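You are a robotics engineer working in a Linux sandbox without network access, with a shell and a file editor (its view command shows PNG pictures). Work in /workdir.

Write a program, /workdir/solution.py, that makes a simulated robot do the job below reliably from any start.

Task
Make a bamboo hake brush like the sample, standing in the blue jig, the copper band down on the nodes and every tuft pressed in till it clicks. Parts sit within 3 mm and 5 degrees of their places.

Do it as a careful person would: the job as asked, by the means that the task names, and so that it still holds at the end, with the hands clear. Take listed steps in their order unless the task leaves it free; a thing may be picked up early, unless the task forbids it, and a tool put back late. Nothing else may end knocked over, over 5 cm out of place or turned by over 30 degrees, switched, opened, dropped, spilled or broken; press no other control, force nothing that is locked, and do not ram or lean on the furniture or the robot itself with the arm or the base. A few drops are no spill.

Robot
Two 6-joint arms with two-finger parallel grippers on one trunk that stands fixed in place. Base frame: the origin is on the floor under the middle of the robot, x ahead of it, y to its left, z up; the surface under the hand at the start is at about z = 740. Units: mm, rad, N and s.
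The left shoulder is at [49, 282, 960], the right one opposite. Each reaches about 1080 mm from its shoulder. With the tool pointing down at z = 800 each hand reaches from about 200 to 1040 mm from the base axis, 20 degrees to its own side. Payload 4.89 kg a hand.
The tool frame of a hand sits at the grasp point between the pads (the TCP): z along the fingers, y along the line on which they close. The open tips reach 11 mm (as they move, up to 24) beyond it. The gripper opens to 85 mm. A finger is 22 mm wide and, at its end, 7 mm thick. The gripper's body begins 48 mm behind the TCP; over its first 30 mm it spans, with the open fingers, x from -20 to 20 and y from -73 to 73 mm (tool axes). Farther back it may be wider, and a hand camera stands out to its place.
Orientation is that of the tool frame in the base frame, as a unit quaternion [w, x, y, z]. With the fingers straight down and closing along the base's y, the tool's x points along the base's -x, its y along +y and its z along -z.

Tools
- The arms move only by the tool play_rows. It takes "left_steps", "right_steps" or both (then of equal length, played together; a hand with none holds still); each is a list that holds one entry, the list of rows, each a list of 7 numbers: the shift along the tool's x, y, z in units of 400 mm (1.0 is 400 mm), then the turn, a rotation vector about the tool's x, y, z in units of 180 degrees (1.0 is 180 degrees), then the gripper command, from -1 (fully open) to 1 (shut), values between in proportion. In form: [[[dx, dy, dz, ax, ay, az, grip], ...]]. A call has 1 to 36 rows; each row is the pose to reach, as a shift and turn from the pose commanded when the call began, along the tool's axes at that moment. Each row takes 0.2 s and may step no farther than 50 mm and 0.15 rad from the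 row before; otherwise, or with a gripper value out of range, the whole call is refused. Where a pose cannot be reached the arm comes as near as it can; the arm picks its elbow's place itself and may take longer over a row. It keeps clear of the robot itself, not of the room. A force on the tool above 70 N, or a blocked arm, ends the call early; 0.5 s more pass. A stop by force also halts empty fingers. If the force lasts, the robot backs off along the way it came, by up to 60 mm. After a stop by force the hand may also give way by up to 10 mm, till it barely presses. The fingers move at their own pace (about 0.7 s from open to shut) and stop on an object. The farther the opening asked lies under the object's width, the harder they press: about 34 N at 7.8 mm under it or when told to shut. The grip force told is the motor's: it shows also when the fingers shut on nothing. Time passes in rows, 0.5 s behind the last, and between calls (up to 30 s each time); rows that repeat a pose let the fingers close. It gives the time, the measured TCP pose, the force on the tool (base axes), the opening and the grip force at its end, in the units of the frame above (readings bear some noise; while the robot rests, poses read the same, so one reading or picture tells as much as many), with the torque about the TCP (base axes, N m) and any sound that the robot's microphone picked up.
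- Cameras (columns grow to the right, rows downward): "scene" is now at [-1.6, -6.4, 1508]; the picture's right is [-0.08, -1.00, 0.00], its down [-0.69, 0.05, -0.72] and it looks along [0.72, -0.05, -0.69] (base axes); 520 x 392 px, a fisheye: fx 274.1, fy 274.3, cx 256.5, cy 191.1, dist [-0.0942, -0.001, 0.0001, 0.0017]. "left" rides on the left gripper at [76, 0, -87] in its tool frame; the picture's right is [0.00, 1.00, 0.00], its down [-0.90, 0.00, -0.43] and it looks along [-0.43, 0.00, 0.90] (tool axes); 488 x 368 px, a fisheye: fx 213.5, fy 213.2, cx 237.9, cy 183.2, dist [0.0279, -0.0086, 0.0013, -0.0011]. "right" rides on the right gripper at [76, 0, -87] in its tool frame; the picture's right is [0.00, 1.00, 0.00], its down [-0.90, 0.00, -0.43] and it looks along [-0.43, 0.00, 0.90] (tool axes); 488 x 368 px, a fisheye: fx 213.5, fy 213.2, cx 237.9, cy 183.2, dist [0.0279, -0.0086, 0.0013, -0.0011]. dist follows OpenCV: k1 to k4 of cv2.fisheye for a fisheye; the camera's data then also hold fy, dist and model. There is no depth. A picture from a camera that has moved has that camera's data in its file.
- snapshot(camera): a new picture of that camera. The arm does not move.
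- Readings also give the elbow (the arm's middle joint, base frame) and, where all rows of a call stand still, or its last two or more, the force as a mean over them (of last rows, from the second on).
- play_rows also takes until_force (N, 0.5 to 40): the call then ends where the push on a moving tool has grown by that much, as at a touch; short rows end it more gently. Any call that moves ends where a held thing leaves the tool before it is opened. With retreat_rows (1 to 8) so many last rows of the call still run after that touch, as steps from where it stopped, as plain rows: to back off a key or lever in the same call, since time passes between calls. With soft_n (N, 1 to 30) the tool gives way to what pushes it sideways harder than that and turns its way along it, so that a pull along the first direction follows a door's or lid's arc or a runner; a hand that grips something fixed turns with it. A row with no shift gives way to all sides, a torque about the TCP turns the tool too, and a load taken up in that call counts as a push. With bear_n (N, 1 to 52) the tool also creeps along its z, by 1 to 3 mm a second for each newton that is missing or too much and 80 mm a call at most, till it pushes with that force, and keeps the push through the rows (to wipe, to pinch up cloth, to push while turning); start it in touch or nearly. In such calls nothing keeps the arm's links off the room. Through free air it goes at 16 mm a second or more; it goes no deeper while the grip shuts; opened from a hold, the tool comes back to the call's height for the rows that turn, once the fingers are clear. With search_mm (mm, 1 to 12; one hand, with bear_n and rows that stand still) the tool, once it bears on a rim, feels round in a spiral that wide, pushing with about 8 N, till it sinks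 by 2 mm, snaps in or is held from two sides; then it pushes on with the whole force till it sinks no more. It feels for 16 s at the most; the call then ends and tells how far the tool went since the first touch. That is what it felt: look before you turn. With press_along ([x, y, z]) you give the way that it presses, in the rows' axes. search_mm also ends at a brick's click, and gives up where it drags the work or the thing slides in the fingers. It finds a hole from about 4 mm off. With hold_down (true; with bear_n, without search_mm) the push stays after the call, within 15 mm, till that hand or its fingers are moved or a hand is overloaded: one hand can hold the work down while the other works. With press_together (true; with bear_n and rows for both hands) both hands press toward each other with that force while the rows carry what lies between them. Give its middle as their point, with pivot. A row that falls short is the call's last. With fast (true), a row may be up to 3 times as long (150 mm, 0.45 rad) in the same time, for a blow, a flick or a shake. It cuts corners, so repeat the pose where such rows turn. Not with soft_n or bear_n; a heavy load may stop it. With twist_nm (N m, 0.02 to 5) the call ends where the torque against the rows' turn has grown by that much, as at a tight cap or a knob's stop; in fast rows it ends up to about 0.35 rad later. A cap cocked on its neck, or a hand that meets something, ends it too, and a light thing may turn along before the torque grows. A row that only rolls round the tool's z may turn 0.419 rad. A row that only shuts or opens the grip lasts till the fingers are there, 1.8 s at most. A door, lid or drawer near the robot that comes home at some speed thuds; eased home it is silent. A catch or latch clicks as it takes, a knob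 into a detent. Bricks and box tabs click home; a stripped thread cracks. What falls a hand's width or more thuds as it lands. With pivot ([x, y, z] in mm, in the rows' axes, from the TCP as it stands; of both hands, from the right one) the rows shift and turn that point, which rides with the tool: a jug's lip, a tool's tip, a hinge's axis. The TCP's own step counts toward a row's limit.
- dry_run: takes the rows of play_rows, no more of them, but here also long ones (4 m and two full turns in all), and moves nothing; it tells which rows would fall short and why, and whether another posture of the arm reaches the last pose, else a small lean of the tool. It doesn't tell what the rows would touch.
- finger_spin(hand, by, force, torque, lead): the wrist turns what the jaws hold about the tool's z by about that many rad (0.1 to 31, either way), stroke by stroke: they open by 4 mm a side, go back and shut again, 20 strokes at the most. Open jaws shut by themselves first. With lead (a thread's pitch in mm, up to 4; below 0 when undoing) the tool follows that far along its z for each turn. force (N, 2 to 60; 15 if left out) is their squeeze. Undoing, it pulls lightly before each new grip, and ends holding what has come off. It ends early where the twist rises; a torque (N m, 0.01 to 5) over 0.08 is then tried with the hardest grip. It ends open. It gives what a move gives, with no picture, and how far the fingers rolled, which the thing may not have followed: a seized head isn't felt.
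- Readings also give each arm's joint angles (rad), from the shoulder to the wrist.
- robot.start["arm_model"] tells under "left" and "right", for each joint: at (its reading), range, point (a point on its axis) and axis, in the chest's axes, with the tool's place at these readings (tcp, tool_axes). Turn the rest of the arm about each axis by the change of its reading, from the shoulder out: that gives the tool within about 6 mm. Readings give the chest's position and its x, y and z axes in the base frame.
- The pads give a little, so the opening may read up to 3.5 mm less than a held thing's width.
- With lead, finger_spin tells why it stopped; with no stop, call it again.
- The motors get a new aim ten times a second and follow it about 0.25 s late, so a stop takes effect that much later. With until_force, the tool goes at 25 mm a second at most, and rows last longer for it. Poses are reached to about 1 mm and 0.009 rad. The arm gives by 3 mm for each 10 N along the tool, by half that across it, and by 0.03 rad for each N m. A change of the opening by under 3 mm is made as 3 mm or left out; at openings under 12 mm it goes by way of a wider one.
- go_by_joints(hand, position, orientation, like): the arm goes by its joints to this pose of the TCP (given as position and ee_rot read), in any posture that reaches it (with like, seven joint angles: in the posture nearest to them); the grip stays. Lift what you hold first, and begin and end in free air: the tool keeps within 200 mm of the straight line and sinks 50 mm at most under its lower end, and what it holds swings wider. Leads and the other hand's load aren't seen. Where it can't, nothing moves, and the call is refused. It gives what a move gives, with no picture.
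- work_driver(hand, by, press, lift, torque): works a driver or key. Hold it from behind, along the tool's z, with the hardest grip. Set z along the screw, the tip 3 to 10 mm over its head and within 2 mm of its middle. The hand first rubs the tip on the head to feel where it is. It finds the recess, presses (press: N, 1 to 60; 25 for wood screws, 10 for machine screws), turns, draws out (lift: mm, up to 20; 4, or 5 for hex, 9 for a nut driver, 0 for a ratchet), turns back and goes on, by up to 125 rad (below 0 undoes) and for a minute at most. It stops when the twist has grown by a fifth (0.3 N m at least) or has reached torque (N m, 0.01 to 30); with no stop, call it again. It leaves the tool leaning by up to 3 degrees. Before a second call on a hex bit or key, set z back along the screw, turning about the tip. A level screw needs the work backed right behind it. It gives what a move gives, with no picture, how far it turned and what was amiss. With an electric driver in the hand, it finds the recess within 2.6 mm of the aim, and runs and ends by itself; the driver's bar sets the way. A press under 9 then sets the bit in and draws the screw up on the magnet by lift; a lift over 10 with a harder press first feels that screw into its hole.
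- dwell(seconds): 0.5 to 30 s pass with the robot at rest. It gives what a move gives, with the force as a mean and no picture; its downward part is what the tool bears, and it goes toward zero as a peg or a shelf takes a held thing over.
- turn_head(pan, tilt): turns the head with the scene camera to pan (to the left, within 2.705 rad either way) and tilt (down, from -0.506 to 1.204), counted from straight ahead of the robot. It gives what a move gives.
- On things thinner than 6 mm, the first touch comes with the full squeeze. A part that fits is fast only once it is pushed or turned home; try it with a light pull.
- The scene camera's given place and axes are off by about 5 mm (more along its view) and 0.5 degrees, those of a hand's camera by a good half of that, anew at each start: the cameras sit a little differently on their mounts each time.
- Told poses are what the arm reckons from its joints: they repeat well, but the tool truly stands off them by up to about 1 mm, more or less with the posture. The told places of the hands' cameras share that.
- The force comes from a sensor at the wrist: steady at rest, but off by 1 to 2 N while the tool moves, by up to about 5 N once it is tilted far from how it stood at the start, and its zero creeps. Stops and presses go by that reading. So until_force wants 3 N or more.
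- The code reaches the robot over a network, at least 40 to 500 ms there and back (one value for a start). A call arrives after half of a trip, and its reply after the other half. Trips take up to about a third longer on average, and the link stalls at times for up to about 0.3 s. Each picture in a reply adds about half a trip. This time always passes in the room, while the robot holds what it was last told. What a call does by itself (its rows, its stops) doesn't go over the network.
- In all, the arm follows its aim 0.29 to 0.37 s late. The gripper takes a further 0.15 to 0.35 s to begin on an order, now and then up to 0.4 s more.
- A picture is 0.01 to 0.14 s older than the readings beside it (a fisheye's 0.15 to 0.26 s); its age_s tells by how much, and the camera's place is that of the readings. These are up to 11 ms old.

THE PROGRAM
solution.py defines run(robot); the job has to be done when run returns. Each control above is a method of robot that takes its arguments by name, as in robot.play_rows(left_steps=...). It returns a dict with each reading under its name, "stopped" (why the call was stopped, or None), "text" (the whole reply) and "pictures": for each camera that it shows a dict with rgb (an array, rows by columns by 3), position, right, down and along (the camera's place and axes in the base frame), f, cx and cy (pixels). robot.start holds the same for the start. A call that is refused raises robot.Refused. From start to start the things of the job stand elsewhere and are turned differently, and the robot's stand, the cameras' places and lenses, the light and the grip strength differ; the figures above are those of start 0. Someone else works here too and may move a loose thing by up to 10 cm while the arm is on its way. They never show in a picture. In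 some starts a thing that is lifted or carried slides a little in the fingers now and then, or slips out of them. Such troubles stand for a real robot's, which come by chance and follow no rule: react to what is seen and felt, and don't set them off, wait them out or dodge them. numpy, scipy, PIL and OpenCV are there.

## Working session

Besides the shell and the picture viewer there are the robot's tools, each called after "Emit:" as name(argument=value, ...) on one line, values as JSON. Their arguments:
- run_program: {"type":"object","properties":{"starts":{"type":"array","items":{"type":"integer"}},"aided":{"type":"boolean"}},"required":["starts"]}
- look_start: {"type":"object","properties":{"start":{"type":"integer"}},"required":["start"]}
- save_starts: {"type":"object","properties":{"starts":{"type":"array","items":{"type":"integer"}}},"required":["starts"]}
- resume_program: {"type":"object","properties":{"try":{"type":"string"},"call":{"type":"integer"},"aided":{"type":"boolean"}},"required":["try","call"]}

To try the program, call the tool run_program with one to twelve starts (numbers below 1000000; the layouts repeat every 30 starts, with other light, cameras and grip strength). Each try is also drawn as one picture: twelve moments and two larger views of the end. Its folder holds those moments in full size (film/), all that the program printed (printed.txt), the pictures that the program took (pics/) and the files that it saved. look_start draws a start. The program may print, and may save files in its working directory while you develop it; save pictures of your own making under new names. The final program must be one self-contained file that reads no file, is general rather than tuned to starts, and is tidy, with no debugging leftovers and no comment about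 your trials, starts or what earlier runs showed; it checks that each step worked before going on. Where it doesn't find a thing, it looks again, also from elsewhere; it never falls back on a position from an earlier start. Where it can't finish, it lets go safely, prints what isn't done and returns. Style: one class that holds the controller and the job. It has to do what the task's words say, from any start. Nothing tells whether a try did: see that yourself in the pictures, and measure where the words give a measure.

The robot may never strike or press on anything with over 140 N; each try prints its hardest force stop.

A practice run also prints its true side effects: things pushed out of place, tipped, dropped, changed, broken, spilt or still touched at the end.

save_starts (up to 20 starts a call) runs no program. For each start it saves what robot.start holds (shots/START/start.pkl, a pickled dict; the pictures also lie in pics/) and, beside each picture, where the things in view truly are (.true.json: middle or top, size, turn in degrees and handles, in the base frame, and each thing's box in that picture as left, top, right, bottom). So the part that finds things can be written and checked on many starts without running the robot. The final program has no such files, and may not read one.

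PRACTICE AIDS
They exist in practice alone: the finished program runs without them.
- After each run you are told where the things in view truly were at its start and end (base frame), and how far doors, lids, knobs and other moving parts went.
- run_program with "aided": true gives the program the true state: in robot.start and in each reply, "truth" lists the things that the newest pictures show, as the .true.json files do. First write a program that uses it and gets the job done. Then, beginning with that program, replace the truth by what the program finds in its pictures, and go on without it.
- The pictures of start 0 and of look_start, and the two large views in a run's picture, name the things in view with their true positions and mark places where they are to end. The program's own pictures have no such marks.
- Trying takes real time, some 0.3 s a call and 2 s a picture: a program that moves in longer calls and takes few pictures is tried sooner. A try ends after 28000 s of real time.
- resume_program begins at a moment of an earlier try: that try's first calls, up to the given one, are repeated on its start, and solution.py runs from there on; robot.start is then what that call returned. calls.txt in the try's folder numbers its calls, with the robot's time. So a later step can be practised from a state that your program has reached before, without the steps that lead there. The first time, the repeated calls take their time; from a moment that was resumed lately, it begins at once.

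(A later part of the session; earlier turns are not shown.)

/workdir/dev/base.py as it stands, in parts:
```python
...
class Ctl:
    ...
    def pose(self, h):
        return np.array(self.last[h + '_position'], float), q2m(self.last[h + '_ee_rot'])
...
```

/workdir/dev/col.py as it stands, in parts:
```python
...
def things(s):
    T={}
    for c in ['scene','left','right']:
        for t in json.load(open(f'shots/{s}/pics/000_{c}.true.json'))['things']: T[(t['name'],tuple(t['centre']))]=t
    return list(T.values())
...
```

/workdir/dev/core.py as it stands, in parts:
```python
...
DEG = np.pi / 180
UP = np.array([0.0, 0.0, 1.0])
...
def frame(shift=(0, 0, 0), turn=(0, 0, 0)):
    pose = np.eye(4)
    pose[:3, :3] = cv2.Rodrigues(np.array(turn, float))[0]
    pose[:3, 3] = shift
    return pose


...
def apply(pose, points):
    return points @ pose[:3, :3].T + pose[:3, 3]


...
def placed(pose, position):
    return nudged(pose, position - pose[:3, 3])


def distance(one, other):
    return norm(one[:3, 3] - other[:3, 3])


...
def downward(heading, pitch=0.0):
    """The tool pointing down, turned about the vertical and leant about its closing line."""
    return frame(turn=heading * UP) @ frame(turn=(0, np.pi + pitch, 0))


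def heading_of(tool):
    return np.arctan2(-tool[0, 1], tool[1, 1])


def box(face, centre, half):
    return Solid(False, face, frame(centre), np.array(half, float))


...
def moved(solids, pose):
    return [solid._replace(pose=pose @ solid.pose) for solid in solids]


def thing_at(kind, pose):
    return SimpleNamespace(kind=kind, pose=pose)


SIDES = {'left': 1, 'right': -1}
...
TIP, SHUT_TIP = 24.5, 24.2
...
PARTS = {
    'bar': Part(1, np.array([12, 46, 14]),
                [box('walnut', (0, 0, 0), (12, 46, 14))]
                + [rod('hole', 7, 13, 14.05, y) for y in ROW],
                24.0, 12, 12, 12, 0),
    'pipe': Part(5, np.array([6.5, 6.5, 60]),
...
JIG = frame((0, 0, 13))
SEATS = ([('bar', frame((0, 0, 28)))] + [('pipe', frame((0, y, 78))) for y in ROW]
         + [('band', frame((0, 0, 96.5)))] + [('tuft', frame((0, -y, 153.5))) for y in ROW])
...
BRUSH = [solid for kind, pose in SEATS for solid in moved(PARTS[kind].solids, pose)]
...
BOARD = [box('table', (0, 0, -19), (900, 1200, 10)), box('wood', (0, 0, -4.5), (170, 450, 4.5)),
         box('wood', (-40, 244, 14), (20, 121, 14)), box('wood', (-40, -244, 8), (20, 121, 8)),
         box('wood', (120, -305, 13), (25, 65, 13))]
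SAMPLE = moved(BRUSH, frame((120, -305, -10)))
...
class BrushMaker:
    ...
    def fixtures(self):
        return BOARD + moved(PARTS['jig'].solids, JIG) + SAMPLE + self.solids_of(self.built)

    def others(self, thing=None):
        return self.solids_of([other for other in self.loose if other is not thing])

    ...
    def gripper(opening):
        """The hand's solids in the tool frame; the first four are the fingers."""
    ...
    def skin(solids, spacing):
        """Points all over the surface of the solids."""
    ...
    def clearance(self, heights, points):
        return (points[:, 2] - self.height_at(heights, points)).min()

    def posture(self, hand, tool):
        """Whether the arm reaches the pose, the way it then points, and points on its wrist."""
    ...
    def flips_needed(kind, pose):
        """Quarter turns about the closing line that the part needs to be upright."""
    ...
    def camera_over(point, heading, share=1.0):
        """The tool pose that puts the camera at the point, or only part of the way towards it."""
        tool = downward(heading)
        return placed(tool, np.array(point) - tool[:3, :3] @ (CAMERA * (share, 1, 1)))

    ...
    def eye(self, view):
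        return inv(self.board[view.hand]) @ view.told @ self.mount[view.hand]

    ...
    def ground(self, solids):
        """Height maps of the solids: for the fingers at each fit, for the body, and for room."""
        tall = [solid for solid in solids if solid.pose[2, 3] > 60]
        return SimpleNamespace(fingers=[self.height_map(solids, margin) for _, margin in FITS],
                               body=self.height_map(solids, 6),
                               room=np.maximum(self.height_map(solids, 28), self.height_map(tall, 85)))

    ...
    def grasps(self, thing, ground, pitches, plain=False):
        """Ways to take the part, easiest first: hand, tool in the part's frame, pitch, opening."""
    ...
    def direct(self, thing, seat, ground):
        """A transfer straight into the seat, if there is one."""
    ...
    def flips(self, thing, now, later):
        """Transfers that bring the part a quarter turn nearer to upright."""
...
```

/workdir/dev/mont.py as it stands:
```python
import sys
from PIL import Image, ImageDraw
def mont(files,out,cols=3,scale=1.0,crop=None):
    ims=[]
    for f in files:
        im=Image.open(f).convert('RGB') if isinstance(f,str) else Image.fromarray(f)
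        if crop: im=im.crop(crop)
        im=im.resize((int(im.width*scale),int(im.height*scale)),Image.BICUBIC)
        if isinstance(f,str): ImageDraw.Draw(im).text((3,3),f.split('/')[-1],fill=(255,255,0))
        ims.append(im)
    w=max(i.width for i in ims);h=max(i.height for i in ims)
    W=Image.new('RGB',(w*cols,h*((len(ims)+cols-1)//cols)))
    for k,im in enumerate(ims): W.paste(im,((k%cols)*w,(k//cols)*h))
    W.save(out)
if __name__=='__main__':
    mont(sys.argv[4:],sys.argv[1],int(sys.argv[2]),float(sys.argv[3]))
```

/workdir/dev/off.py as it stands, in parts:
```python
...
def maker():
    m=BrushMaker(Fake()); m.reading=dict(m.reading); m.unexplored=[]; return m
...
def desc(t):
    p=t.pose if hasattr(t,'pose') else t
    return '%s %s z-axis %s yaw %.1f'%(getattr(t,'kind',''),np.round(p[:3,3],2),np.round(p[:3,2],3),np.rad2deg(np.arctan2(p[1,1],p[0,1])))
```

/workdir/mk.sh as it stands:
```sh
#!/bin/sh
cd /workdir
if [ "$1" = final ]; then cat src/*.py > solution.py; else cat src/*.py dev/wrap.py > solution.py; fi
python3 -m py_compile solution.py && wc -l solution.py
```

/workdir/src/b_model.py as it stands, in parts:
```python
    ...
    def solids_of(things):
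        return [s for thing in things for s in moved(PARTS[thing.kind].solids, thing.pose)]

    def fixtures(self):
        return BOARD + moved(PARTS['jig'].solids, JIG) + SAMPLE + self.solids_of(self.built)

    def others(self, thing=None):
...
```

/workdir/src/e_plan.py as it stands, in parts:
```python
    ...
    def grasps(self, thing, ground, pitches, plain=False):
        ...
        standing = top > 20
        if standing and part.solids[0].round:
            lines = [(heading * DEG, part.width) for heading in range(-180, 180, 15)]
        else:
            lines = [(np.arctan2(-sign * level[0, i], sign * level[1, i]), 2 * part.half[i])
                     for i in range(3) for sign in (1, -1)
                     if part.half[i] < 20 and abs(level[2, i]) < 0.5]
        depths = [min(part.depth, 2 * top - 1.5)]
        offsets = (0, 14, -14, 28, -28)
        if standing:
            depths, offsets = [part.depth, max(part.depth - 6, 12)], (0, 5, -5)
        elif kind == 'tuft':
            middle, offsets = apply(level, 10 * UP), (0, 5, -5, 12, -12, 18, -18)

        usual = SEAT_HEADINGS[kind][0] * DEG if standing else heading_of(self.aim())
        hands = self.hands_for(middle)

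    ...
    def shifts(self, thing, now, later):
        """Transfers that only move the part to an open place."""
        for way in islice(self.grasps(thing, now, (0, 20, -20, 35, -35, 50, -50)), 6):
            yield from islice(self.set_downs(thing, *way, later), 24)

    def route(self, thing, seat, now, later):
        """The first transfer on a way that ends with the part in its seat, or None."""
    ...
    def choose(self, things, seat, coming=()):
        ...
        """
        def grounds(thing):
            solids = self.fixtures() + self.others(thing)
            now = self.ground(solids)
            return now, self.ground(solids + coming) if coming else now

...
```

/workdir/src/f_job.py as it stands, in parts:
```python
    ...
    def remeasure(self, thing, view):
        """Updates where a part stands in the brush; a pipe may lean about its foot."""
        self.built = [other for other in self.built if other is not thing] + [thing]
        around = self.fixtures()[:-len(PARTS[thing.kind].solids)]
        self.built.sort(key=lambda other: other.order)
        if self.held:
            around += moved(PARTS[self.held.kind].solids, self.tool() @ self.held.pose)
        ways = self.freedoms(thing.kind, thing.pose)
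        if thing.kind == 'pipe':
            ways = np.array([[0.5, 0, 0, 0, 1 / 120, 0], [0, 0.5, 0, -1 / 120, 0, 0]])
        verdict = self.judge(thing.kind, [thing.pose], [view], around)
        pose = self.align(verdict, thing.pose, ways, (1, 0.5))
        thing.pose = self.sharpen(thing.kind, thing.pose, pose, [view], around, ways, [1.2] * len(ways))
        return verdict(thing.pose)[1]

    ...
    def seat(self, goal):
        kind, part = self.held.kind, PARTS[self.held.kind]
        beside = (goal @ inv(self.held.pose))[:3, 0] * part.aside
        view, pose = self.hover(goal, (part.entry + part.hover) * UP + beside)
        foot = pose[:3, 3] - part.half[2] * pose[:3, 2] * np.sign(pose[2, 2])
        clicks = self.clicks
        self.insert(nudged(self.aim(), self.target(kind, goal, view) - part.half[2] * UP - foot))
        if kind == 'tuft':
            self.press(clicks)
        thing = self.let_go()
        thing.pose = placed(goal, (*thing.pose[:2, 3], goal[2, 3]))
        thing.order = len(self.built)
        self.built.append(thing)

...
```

```bash
cd /workdir && cat > dev/lay.py <<'EOF'
from off import *
from col import things
def layout(s):
    m=maker(); T=things(s); B=[t for t in T if 'sample' in t['name']][0]['centre']; J=np.array([B[0]-120,B[1]+305,749.])
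    m.board={h:frame(J) for h in SIDES}; m.hand='right'; m.aims['right']=m.board['right']@m.camera_over((-60,-330,300),0)
    for t in T:
        k={'walnut butt bar':'bar','bamboo pipe':'pipe','copper band':'band','goat hair tuft':'tuft'}.get(t['name'])
        if not k: continue
        p=np.array(t['centre'])-J
        if k in('bar','band'): R=frame(turn=(t['yaw']-90)*DEG*UP)
        elif t.get('tilt',0)>45: R=frame(turn=t['yaw']*DEG*UP)@frame(turn=(np.pi/2,0,0)); p[2]=6.8
        else: R=np.eye(4); p[2]+=.5*(k=='tuft')
        if k=='band': p[2]=7.5
        m.loose.append(thing_at(k,placed(R,p)))
    return m
EOF
cat > dev/t5.py <<'EOF'
from lay import *
m=layout(0)
for t in m.loose: print(desc(t))
ly=[t for t in m.loose if t.kind=='tuft' and abs(t.pose[2,2])<.5][0]
m.loose=[t for t in m.loose if not (t is not ly and distance(t.pose,ly.pose)<40)]
g=m.ground(m.fixtures()+m.others(ly))
for hand,grasp,pitch,op in islice(m.grasps(ly,g,(-45,-60,45,30,-30,60)),40):
    after=pitch-90*np.sign(pitch)
    print(hand,pitch,op,heading_of(ly.pose@grasp)/DEG,grasp[:3,3],m.flips_needed('tuft',downward(0,after*DEG)@inv(grasp)))
EOF
python3 dev/t5.py
```

```text
bar [144. -84.  14.] z-axis [0. 0. 1.] yaw -153.0
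pipe [-40. 340.  64.] z-axis [0. 0. 1.] yaw 90.0
pipe [-40. 292.  64.] z-axis [0. 0. 1.] yaw 90.0
pipe [-40. 244.  64.] z-axis [0. 0. 1.] yaw 90.0
pipe [-40. 196.  64.] z-axis [0. 0. 1.] yaw 90.0
pipe [-40. 148.  64.] z-axis [0. 0. 1.] yaw 90.0
band [  64.  -177.     7.5] z-axis [0. 0. 1.] yaw -139.0
tuft [ -80.  -333.    24.5] z-axis [0. 0. 1.] yaw 90.0
tuft [-123.   -22.    24.5] z-axis [0. 0. 1.] yaw 90.0
tuft [-127.   -59.    24.5] z-axis [0. 0. 1.] yaw 90.0
tuft [ -44.  -395.     6.8] z-axis [-0.17 -0.98  0.  ] yaw 80.0
tuft [ -63.  -404.    24.5] z-axis [0. 0. 1.] yaw 90.0
right -45 29.6 80.0 [-0.   19.8  20.25] 0
right -45 29.6 80.0 [-0.   19.8  25.25] 0
right -45 29.6 80.0 [-0.   19.8  15.25] 0
right 45 29.6 -100.0 [ 0.   19.8  20.25] 0
right -45 23.6 80.0 [-0.   19.8  20.25] 0
right -45 29.6 80.0 [-0.   19.8  32.25] 0
right -45 29.6 80.0 [-0.   19.8   8.25] 0
right 30 29.6 80.0 [-0.   21.42  5.31] 2
right 30 29.6 -100.0 [ 0.   21.42 14.69] 0
right 45 29.6 -100.0 [ 0.   19.8  15.25] 0
right 45 29.6 -100.0 [-0.   19.8  25.25] 0
right -45 23.6 80.0 [-0.   19.8  25.25] 0
right -45 23.6 80.0 [-0.   19.8  15.25] 0
right -30 29.6 80.0 [ 0.   21.42 14.69] 0
right -30 29.6 -100.0 [-0.   21.42  5.31] 2
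right 30 29.6 80.0 [-0.   21.42 10.31] 2
right 30 29.6 80.0 [-0.   21.42  0.31] 2
right 30 29.6 -100.0 [ 0.   21.42  9.69] 0
right 30 29.6 -100.0 [-0.   21.42 19.69] 0
right -45 29.6 80.0 [-0.   19.8  38.25] 0
right -45 29.6 80.0 [-0.   19.8   2.25] 0
right 45 23.6 -100.0 [ 0.   19.8  20.25] 0
right -45 20.6 80.0 [-0.   19.8  20.25] 0
right 45 29.6 80.0 [-0.   19.8  11.75] 2
right 45 29.6 -100.0 [-0.   19.8   8.25] 0
right 45 29.6 -100.0 [ 0.   19.8  32.25] 0
right 60 29.6 -100.0 [-0.   16.48 25.12] 0
right -30 29.6 80.0 [-0.   21.42 19.69] 0
right -30 29.6 80.0 [ 0.   21.42  9.69] 0
right -30 29.6 -100.0 [-0.   21.42  0.31] 2
right -30 29.6 -100.0 [-0.   21.42 10.31] 2
right -45 23.6 80.0 [-0.   19.8  32.25] 0
right -45 23.6 80.0 [-0.   19.8   8.25] 0
right 30 23.6 80.0 [-0.   21.42  5.31] 2
right 30 23.6 -100.0 [ 0.   21.42 14.69] 0
right 45 23.6 -100.0 [ 0.   19.8  15.25] 0
right 45 23.6 -100.0 [-0.   19.8  25.25] 0
right 30 29.6 80.0 [-0.   21.42 17.31] 2
right 30 29.6 -100.0 [-0.   21.42  2.69] 0
right 30 29.6 -100.0 [ 0.   21.42 26.69] 0
```

```bash
cd /workdir && cat > dev/t5.py <<'EOF'
from lay import *
m=layout(0)
ly=[t for t in m.loose if t.kind=='tuft' and abs(t.pose[2,2])<.5][0]
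[t for t in m.loose if (t is not ly and distance(t.pose,ly.pose)<40)][0].pose=frame((-120,-315,24.5))
g=m.ground(m.fixtures()+m.others(ly)); l=m.ground(m.fixtures()+m.others(ly)+BRUSH)
for tr in islice(m.flips(ly,g,l),12):
    print(tr.hand,desc(tr.goal),heading_of(tr.goal@tr.grasp)/DEG, m.direct(thing_at('tuft',tr.goal),SEATS[-1][1],l) is not None)
gr=m.ground(m.fixtures()+BRUSH)
for t in m.loose:
    if t.kind=='tuft': print(desc(t), m.direct(t,SEATS[-1][1],gr) is not None)
EOF
python3 dev/t5.py
```

```text
right  [ -20.  -420.    24.5] z-axis [ 0. -0.  1.] yaw 90.0 90.0 True
right  [ -20.  -420.    24.5] z-axis [0. 0. 1.] yaw 135.0 135.0 True
right  [ -20.  -420.    24.5] z-axis [-0. -0.  1.] yaw 0.0 1.0430017039518064e-32 True
right  [ -20.  -420.    24.5] z-axis [-0.  0.  1.] yaw -45.0 -44.99999999999999 True
right  [ -20.  -420.    24.5] z-axis [0. 0. 1.] yaw -135.0 -135.0 True
right  [ -20.  -420.    24.5] z-axis [-0.  0.  1.] yaw -90.0 -90.0 True
right  [ -20.  -420.    24.5] z-axis [ 0. -0.  1.] yaw 90.0 90.0 True
right  [ -20.  -420.    24.5] z-axis [0. 0. 1.] yaw 135.0 135.0 True
right  [ -20.  -420.    24.5] z-axis [-0. -0.  1.] yaw 0.0 1.0430017039518064e-32 True
right  [ -20.  -420.    24.5] z-axis [-0.  0.  1.] yaw -45.0 -44.99999999999999 True
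right  [ -20.  -420.    24.5] z-axis [0. 0. 1.] yaw -135.0 -135.0 True
right  [ -20.  -420.    24.5] z-axis [-0.  0.  1.] yaw -90.0 -90.0 True
tuft [ -80.  -333.    24.5] z-axis [0. 0. 1.] yaw 90.0 True
tuft [-123.   -22.    24.5] z-axis [0. 0. 1.] yaw 90.0 True
tuft [-127.   -59.    24.5] z-axis [0. 0. 1.] yaw 90.0 True
tuft [ -44.  -395.     6.8] z-axis [-0.17 -0.98  0.  ] yaw 80.0 False
tuft [-120.  -315.    24.5] z-axis [0. 0. 1.] yaw 90.0 True
```

```bash
cd /workdir && cat > dev/t5.py <<'EOF'
from lay import *
m=layout(2)
b=m.loose[0]; print(desc(b))
g=m.ground(m.fixtures()+m.others(b))
level=b.pose
for hand in SIDES:
  for heading in (-97,83):
    for pitch in (35,-35,50,-50,60,-60):
      for offset in (28,-28,36,-36):
        tool=downward(heading*DEG,pitch*DEG); pad=(-7*np.sign(round(tool[2,0],3)),0,TIP-3)
        pos=level[:3,3]+offset*downward(heading*DEG)[:3,0]-tool[:3,:3]@pad
        pos[2]=28-12-TIP*tool[2,2]+11*abs(tool[2,0]); tool=placed(tool,pos)
        r,_,w=m.posture(hand,tool); so=m.gripper(40)
        c=[m.clearance(g.fingers[0],apply(tool,m.skin(so[:4],3)))]+[m.clearance(g.body,apply(tool,m.skin([s],9))) for s in so[4:]]+[m.clearance(g.body,w)]
        if pos[1]<160 and tool[1,2]>0: print(hand,heading,pitch,offset,r,np.round(c))
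EOF
python3 dev/t5.py
```

```text
bar [ 19. 180.  14.] z-axis [0. 0. 1.] yaw -97.0
left -97 35 -28 True [ -4. -70.  40. -68.  47. -31.  62. 131.  51.  73. 177.]
left -97 35 -36 True [ -4. -72.  40. -63.  47.  56.  62. 131.  51.  73. 140.]
left -97 50 -28 True [ -6. -74.  34. -62.  37.  39.  40. 112.  23.  45.  67.]
left -97 50 -36 True [ -6. -20.  34. -56.  28.  30.  40. 107.  23.  45.  68.]
left -97 60 -28 True [ -7. -70.  29. -59.  22.  22.  23.  90.   3.  23.  83.]
left -97 60 -36 True [-7.  1. 29. 16. 18. 18. 23. 86.  3. 23. 48.]
left 83 -35 28 True [ -4.  40. -70.  47. -68. -31.  62.  26. 128.  73. 177.]
left 83 -35 36 True [ -4.  40. -72.  47. -63.  56.  62.  26. 128.  73. 140.]
left 83 -50 28 True [ -6.  34. -74.  37. -62.  39.  40. -10. 105.  45.  67.]
left 83 -50 36 True [ -6.  34. -20.  28. -56.  30.  40. -10.  95.  45.  68.]
left 83 -60 28 True [ -7.  29. -70.  22. -59.  22.  23. -34.  79.  23.  83.]
left 83 -60 36 True [ -7.  29.   1.  18.  16.  18.  23. -34.  79.  23.  48.]
right -97 35 -28 True [ -4. -70.  40. -68.  47. -31.  62. 131.  51.  73. 134.]
right -97 35 -36 True [ -4. -72.  40. -63.  47.  56.  62. 131.  51.  73. 134.]
right -97 50 -28 True [ -6. -74.  34. -62.  37.  39.  40. 112.  23.  45.  77.]
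right -97 50 -36 True [ -6. -20.  34. -56.  28.  30.  40. 107.  23.  45.  78.]
right -97 60 -28 True [ -7. -70.  29. -59.  22.  22.  23.  90.   3.  23.  30.]
right -97 60 -36 True [-7.  1. 29. 16. 18. 18. 23. 86.  3. 23. 31.]
right 83 -35 28 True [ -4.  40. -70.  47. -68. -31.  62.  26. 128.  73. 134.]
right 83 -35 36 True [ -4.  40. -72.  47. -63.  56.  62.  26. 128.  73. 134.]
right 83 -50 28 True [ -6.  34. -74.  37. -62.  39.  40. -10. 105.  45.  77.]
right 83 -50 36 True [ -6.  34. -20.  28. -56.  30.  40. -10.  95.  45.  78.]
right 83 -60 28 True [ -7.  29. -70.  22. -59.  22.  23. -34.  79.  23.  30.]
right 83 -60 36 True [ -7.  29.   1.  18.  16.  18.  23. -34.  79.  23.  31.]
```

```bash
cd /workdir && python3 - <<'EOF'
p='src/e_plan.py'; s=open(p).read()
s=s.replace("offsets = (0, 14, -14, 28, -28)","offsets = (0, 14, -14, 28, -28, 36, -36)")
s=s.replace("(0, 20, -20, 35, -35, 50, -50)), 6)","(0, 20, -20, 35, -35, 50, -50, 58, -58)), 6)")
a=s.index("        def grounds(thing):")
s=s[:a]+'''        def grounds(thing, extra):
            solids = self.fixtures() + self.others(thing)
            now = self.ground(solids)
            return now, self.ground(solids + extra) if extra else now

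        maps = [grounds(thing, list(coming)) for thing in things]
        direct = [(thing, self.direct(thing, seat, later)) for thing, (_, later) in zip(things, maps)]
        direct = [(thing, transfer) for thing, transfer in direct if transfer]
        if direct:
            return min(direct, key=lambda pair: distance(pair[0].pose, seat) - 100 * pair[1].opening)
        for thing, (now, later) in zip(things, maps):
            transfer = self.route(thing, seat, now, later)
            if transfer:
                return thing, transfer
        for thing in things:
            surroundings = box('wood', (*thing.pose[:2, 3], 0), (85, 85, 1))
            for other in sorted(self.loose, key=lambda other: distance(other.pose, thing.pose)):
                if other is not thing and distance(other.pose, thing.pose) < 110:
                    for transfer in self.shifts(other, *grounds(other, [surroundings, *coming])):
                        return other, transfer
        raise RuntimeError(f'no room to take a {things[0].kind}')
'''
open(p,'w').write(s)
p='src/f_job.py'; s=open(p).read()
s=s.replace("""        self.built = [other for other in self.built if other is not thing] + [thing]
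        around = self.fixtures()[:-len(PARTS[thing.kind].solids)]
        self.built.sort(key=lambda other: other.order)
""","""        around = self.fixtures(thing) + self.others()
""").replace("        thing.order = len(self.built)\n","")
open(p,'w').write(s)
p='src/b_model.py'; s=open(p).read()
s=s.replace("""    def fixtures(self):
        return BOARD + moved(PARTS['jig'].solids, JIG) + SAMPLE + self.solids_of(self.built)
""","""    def fixtures(self, without=None):
        built = self.solids_of([thing for thing in self.built if thing is not without])
        return BOARD + moved(PARTS['jig'].solids, JIG) + SAMPLE + built
""")
open(p,'w').write(s)
EOF
python3 dev/t4.py | sed 's/ pipL-90\/-0\/29//g; s/ tufR90\/-0\/30\b//g' | egrep '^(0|2|4|6|8|12|18|19|25|26|28|29) '; ./mk.sh
```

```text
0 1.5s>(-100,-245,24)90/-0 tufR80/-45/30>(-20,-420,24)90/45 barR27/-0/40 banR41/-0/39
2 1.7s>(-140,210,60)-90/-0>(-120,105,60)-90/-0 barL-97/-0/40 banR-106/-0/39
4 1.1s barL62/20/40>(80,175,14)90/20 barL90/-0/40 banL-134/-0/39
6 1.7s tufR75/20/30>(-100,-385,7)135/20 tufR-45/30/30>(-100,-420,25)-45/-60 barR34/-0/40 banR32/-0/39 tufR75/-0/30
8 1.5s tufR-86/35/30>(-100,-140,7)-90/35 tufR-90/-30/30>(-100,-175,25)-135/60 barR161/-0/40 banR-118/-0/39
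12 1.7s tufR-77/35/21>(-120,-140,7)-45/35 tufR-45/-30/30>(-120,-175,25)-45/60 barR24/-0/40 banL-72/-0/39 tufL30/-0/30 tufL60/-0/30 tufL90/-0/30
18 1.8s tufR86/-0/30>(-120,-105,7)-90/-0 tufR-90/30/30>(-120,-140,25)-45/-60 barR-97/-0/40 banR-37/-0/39 tufR60/-0/30
19 1.1s barL-84/35/40>(100,210,14)-135/35 barL-135/-0/40 banL-90/-0/39 tufL30/-0/30 tufL90/-0/30
25 1.5s tufR-87/-0/30>(-100,-105,7)-90/-0 tufR-90/-30/30>(-100,-140,25)-90/60 barL-87/-0/40 banL-4/-0/39 tufL45/-0/30 tufL90/-0/30
26 2.3s tufR103/-30/30>(-100,-140,25)0/60>(-140,105,24)90/-0>(-140,-175,24)90/-0>(-100,-210,25)90/-0 FAIL no room to take a tuft
28 1.1s barR-14/-0/40 pipR-90/-0/29 banR-59/20/39>(60,-140,8)0/20 banR0/-0/39 tufR75/-0/30
29 1.1s barL-68/50/40>(80,210,14)-90/50 barL-90/-0/40 banR-17/-0/39
1312 solution.py
```

Emit:
run_program(starts=[3], aided=true)

```text
start 3: the program ran to its end; ended at 712 s after 282 calls; force stops 0; side effects: none; picture: runs/010_start3/film.png
truly, at the start (base frame, mm): walnut butt bar middle [857.0, -31.0, 763.0], turned 88.0 degrees; bamboo pipe middle [660.0, 325.0, 813.0], turned -90.0 degrees; bamboo pipe middle [660.0, 277.0, 813.0], turned -90.0 degrees; bamboo pipe middle [660.0, 229.0, 813.0], turned -90.0 degrees; bamboo pipe middle [660.0, 181.0, 813.0], turned -90.0 degrees; bamboo pipe middle [660.0, 133.0, 813.0], turned -90.0 degrees; copper band middle [777.0, -140.0, 756.0], turned -156.0 degrees; goat hair tuft middle [646.0, -451.0, 773.0], turned 41.0 degrees; goat hair tuft middle [622.0, -345.0, 773.0], turned -63.0 degrees; goat hair tuft middle [660.0, -259.0, 780.0], turned -90.0 degrees; goat hair tuft middle [635.0, -398.0, 773.0], turned 149.0 degrees; goat hair tuft middle [615.0, -96.0, 773.0], turned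 -81.0 degrees; bamboo sample brush middle [820.0, -320.0, 835.0], turned -90.0 degrees; iron brush jig middle [700.0, -15.0, 762.0], turned -90.0 degrees; brush parts board middle [700.0, -15.0, 758.0], turned -90.0 degrees
truly, at the end (base frame, mm): walnut butt bar middle [700.0, -15.0, 777.0], turned 90.0 degrees; bamboo pipe middle [700.0, 17.0, 827.0], turned -135.0 degrees; bamboo pipe middle [700.0, 2.0, 827.0], turned -92.0 degrees; bamboo pipe middle [700.0, -32.0, 827.0], turned -88.0 degrees; bamboo pipe middle [700.0, -15.0, 827.0], turned 105.0 degrees; bamboo pipe middle [1055.0, 66.0, 748.0], turned -6.0 degrees; copper band middle [777.0, -140.0, 756.0], turned -156.0 degrees; goat hair tuft middle [646.0, -451.0, 773.0], turned 41.0 degrees; goat hair tuft middle [622.0, -345.0, 773.0], turned -63.0 degrees; goat hair tuft middle [660.0, -259.0, 780.0], turned -90.0 degrees; goat hair tuft middle [635.0, -398.0, 773.0], turned 149.0 degrees; goat hair tuft middle [615.0, -96.0, 773.0], turned -81.0 degrees; yellow painting smock middle [739.0, 582.0, 772.0], its own corners (two of the hem, then the upper outer ends) [[734.0, 661.0, 741.0], [744.0, 589.0, 741.0], [641.0, 533.0, 741.0], [816.0, 637.0, 741.0]], the middle of its top edge [717.0, 499.0, 745.0], 20% lying open
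.2 2.2 4.4] yaw -135.0 tilt 0
 650.0 #256     touch 7 True tool [1.29 1.33 4.23] F [-1.5 -0.3  1.1]  | est-true [-0.8  2.   4.1] yaw -135.0 tilt 0
 654.5 #257     touch 4 True tool [0.99 0.93 4.23] F [-0.1  0.3  1.1]  | est-true [-0.   2.5  4.1] yaw -135.0 tilt 0
 656.4 #258     touch 7 True tool [0.99 0.83 4.23] F [-0.3  0.   1.3]  | est-true [-0.   2.4  4.1] yaw -135.0 tilt 0
 659.5 #259     touch 4 True tool [-1.12 -0.76 26.23] F [-0.3  0.4  0. ]  | est-true [-0.1  1.9  4.1] yaw -135.0 tilt 0
 663.1 #260     touch 4 True tool [-1.31  1.14  4.23] F [-0.7  0.2  1.4]  | est-true [-0.3  1.7  4.1] yaw -135.0 tilt 0
 664.9 #261     touch 7 True tool [-1.31  1.14  4.23] F [-0.7  0.   1.6]  | est-true [-0.3  1.7  4.1] yaw -135.0 tilt 0
 667.9 #262     touch 4 True tool [ 1.18 -1.17 26.83] F [-0.8  0.4  0.3]  | est-true [0.1 1.5 4.7] yaw -135.0 tilt 0
Trouble: the pipe does not go in.
 671.9 #264   held 69 shift [-1.68 -0.66  3.79] turn [ 0.    0.37 -0.  ] w 12.4  | est-true [-0.5  0.1  0.6] yaw -135.0 tilt 1
 675.5 #265     touch 3 True tool [ 61.3  103.84 114.3 ] F [-0.7  0.3  0.7]  | est-true [-1.1  0.2  0.4] yaw -135.0 tilt 1
 678.9 #267   let go [ 60.16 105.2   60.54] z[ 0.   -0.01  1.  ] y44.8  | est-true [-1.1 -0.8  0.4] yaw -135.0 tilt 0 real 1318
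 678.9 #267 CHOOSE pipe [ 60.16 105.2   60.  ] z[0. 0. 1.] y45.0 left head -90 pitch -0 open 28.8 final cpu 0.0
 680.9 #269   measure [70] moved [0.62 1.79 0.  ] [ 60.78 106.99  60.  ] z[0. 0. 1.] y45.0  | est-true [-0.5  0.9 -0.1] yaw -135.0 tilt 0
 683.6 #271   measure [70, 71] moved [ 0.11 -0.44  0.  ] [ 60.89 106.55  60.  ] z[0. 0. 1.] y45.0  | est-true [-0.4  0.5 -0.1] yaw -135.0 tilt 0
 690.0 #273   picked True w 12.4 28.9  | est-true [0.1 0.4 0.1] yaw -135.0 tilt 0
 692.8 #275   held 72 shift [ 1.23 -0.3  -3.62] turn [-0.   -0.71  0.  ] w 12.4  | est-true [-0.4  1.5  3.2] yaw -135.0 tilt 0
 698.1 #276     touch 4 True tool [-0.49  0.02  3.52] F [-1.3  0.5  1.4]  | est-true [0.2 1.6 3.4] yaw -135.0 tilt 0
 699.9 #277     touch 7 True tool [ 0.21 -0.48  3.32] F [-0.8  0.1  0.6]  | est-true [0.  2.1 3.2] yaw -135.0 tilt 0
 704.0 #279   let go [ 0.12 33.27 81.32] z[-0.    0.01  1.  ] y44.9  | est-true [0.  2.1 3.2] yaw -135.0 tilt 0 real 1362
 706.1 #281   remeasure 73 pipe share 0.09 top [  1.01 -30.51 137.86] moved [ 0.55  8.09 -0.14]  | est-true [  0.8 -16.8  -0.1] yaw -88.0 tilt 0
Not finished: a pipe is not in its place. Still to be put in: band, tuft, tuft, tuft, tuft, tuft.
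 711.4 #282 end, real 1373
```

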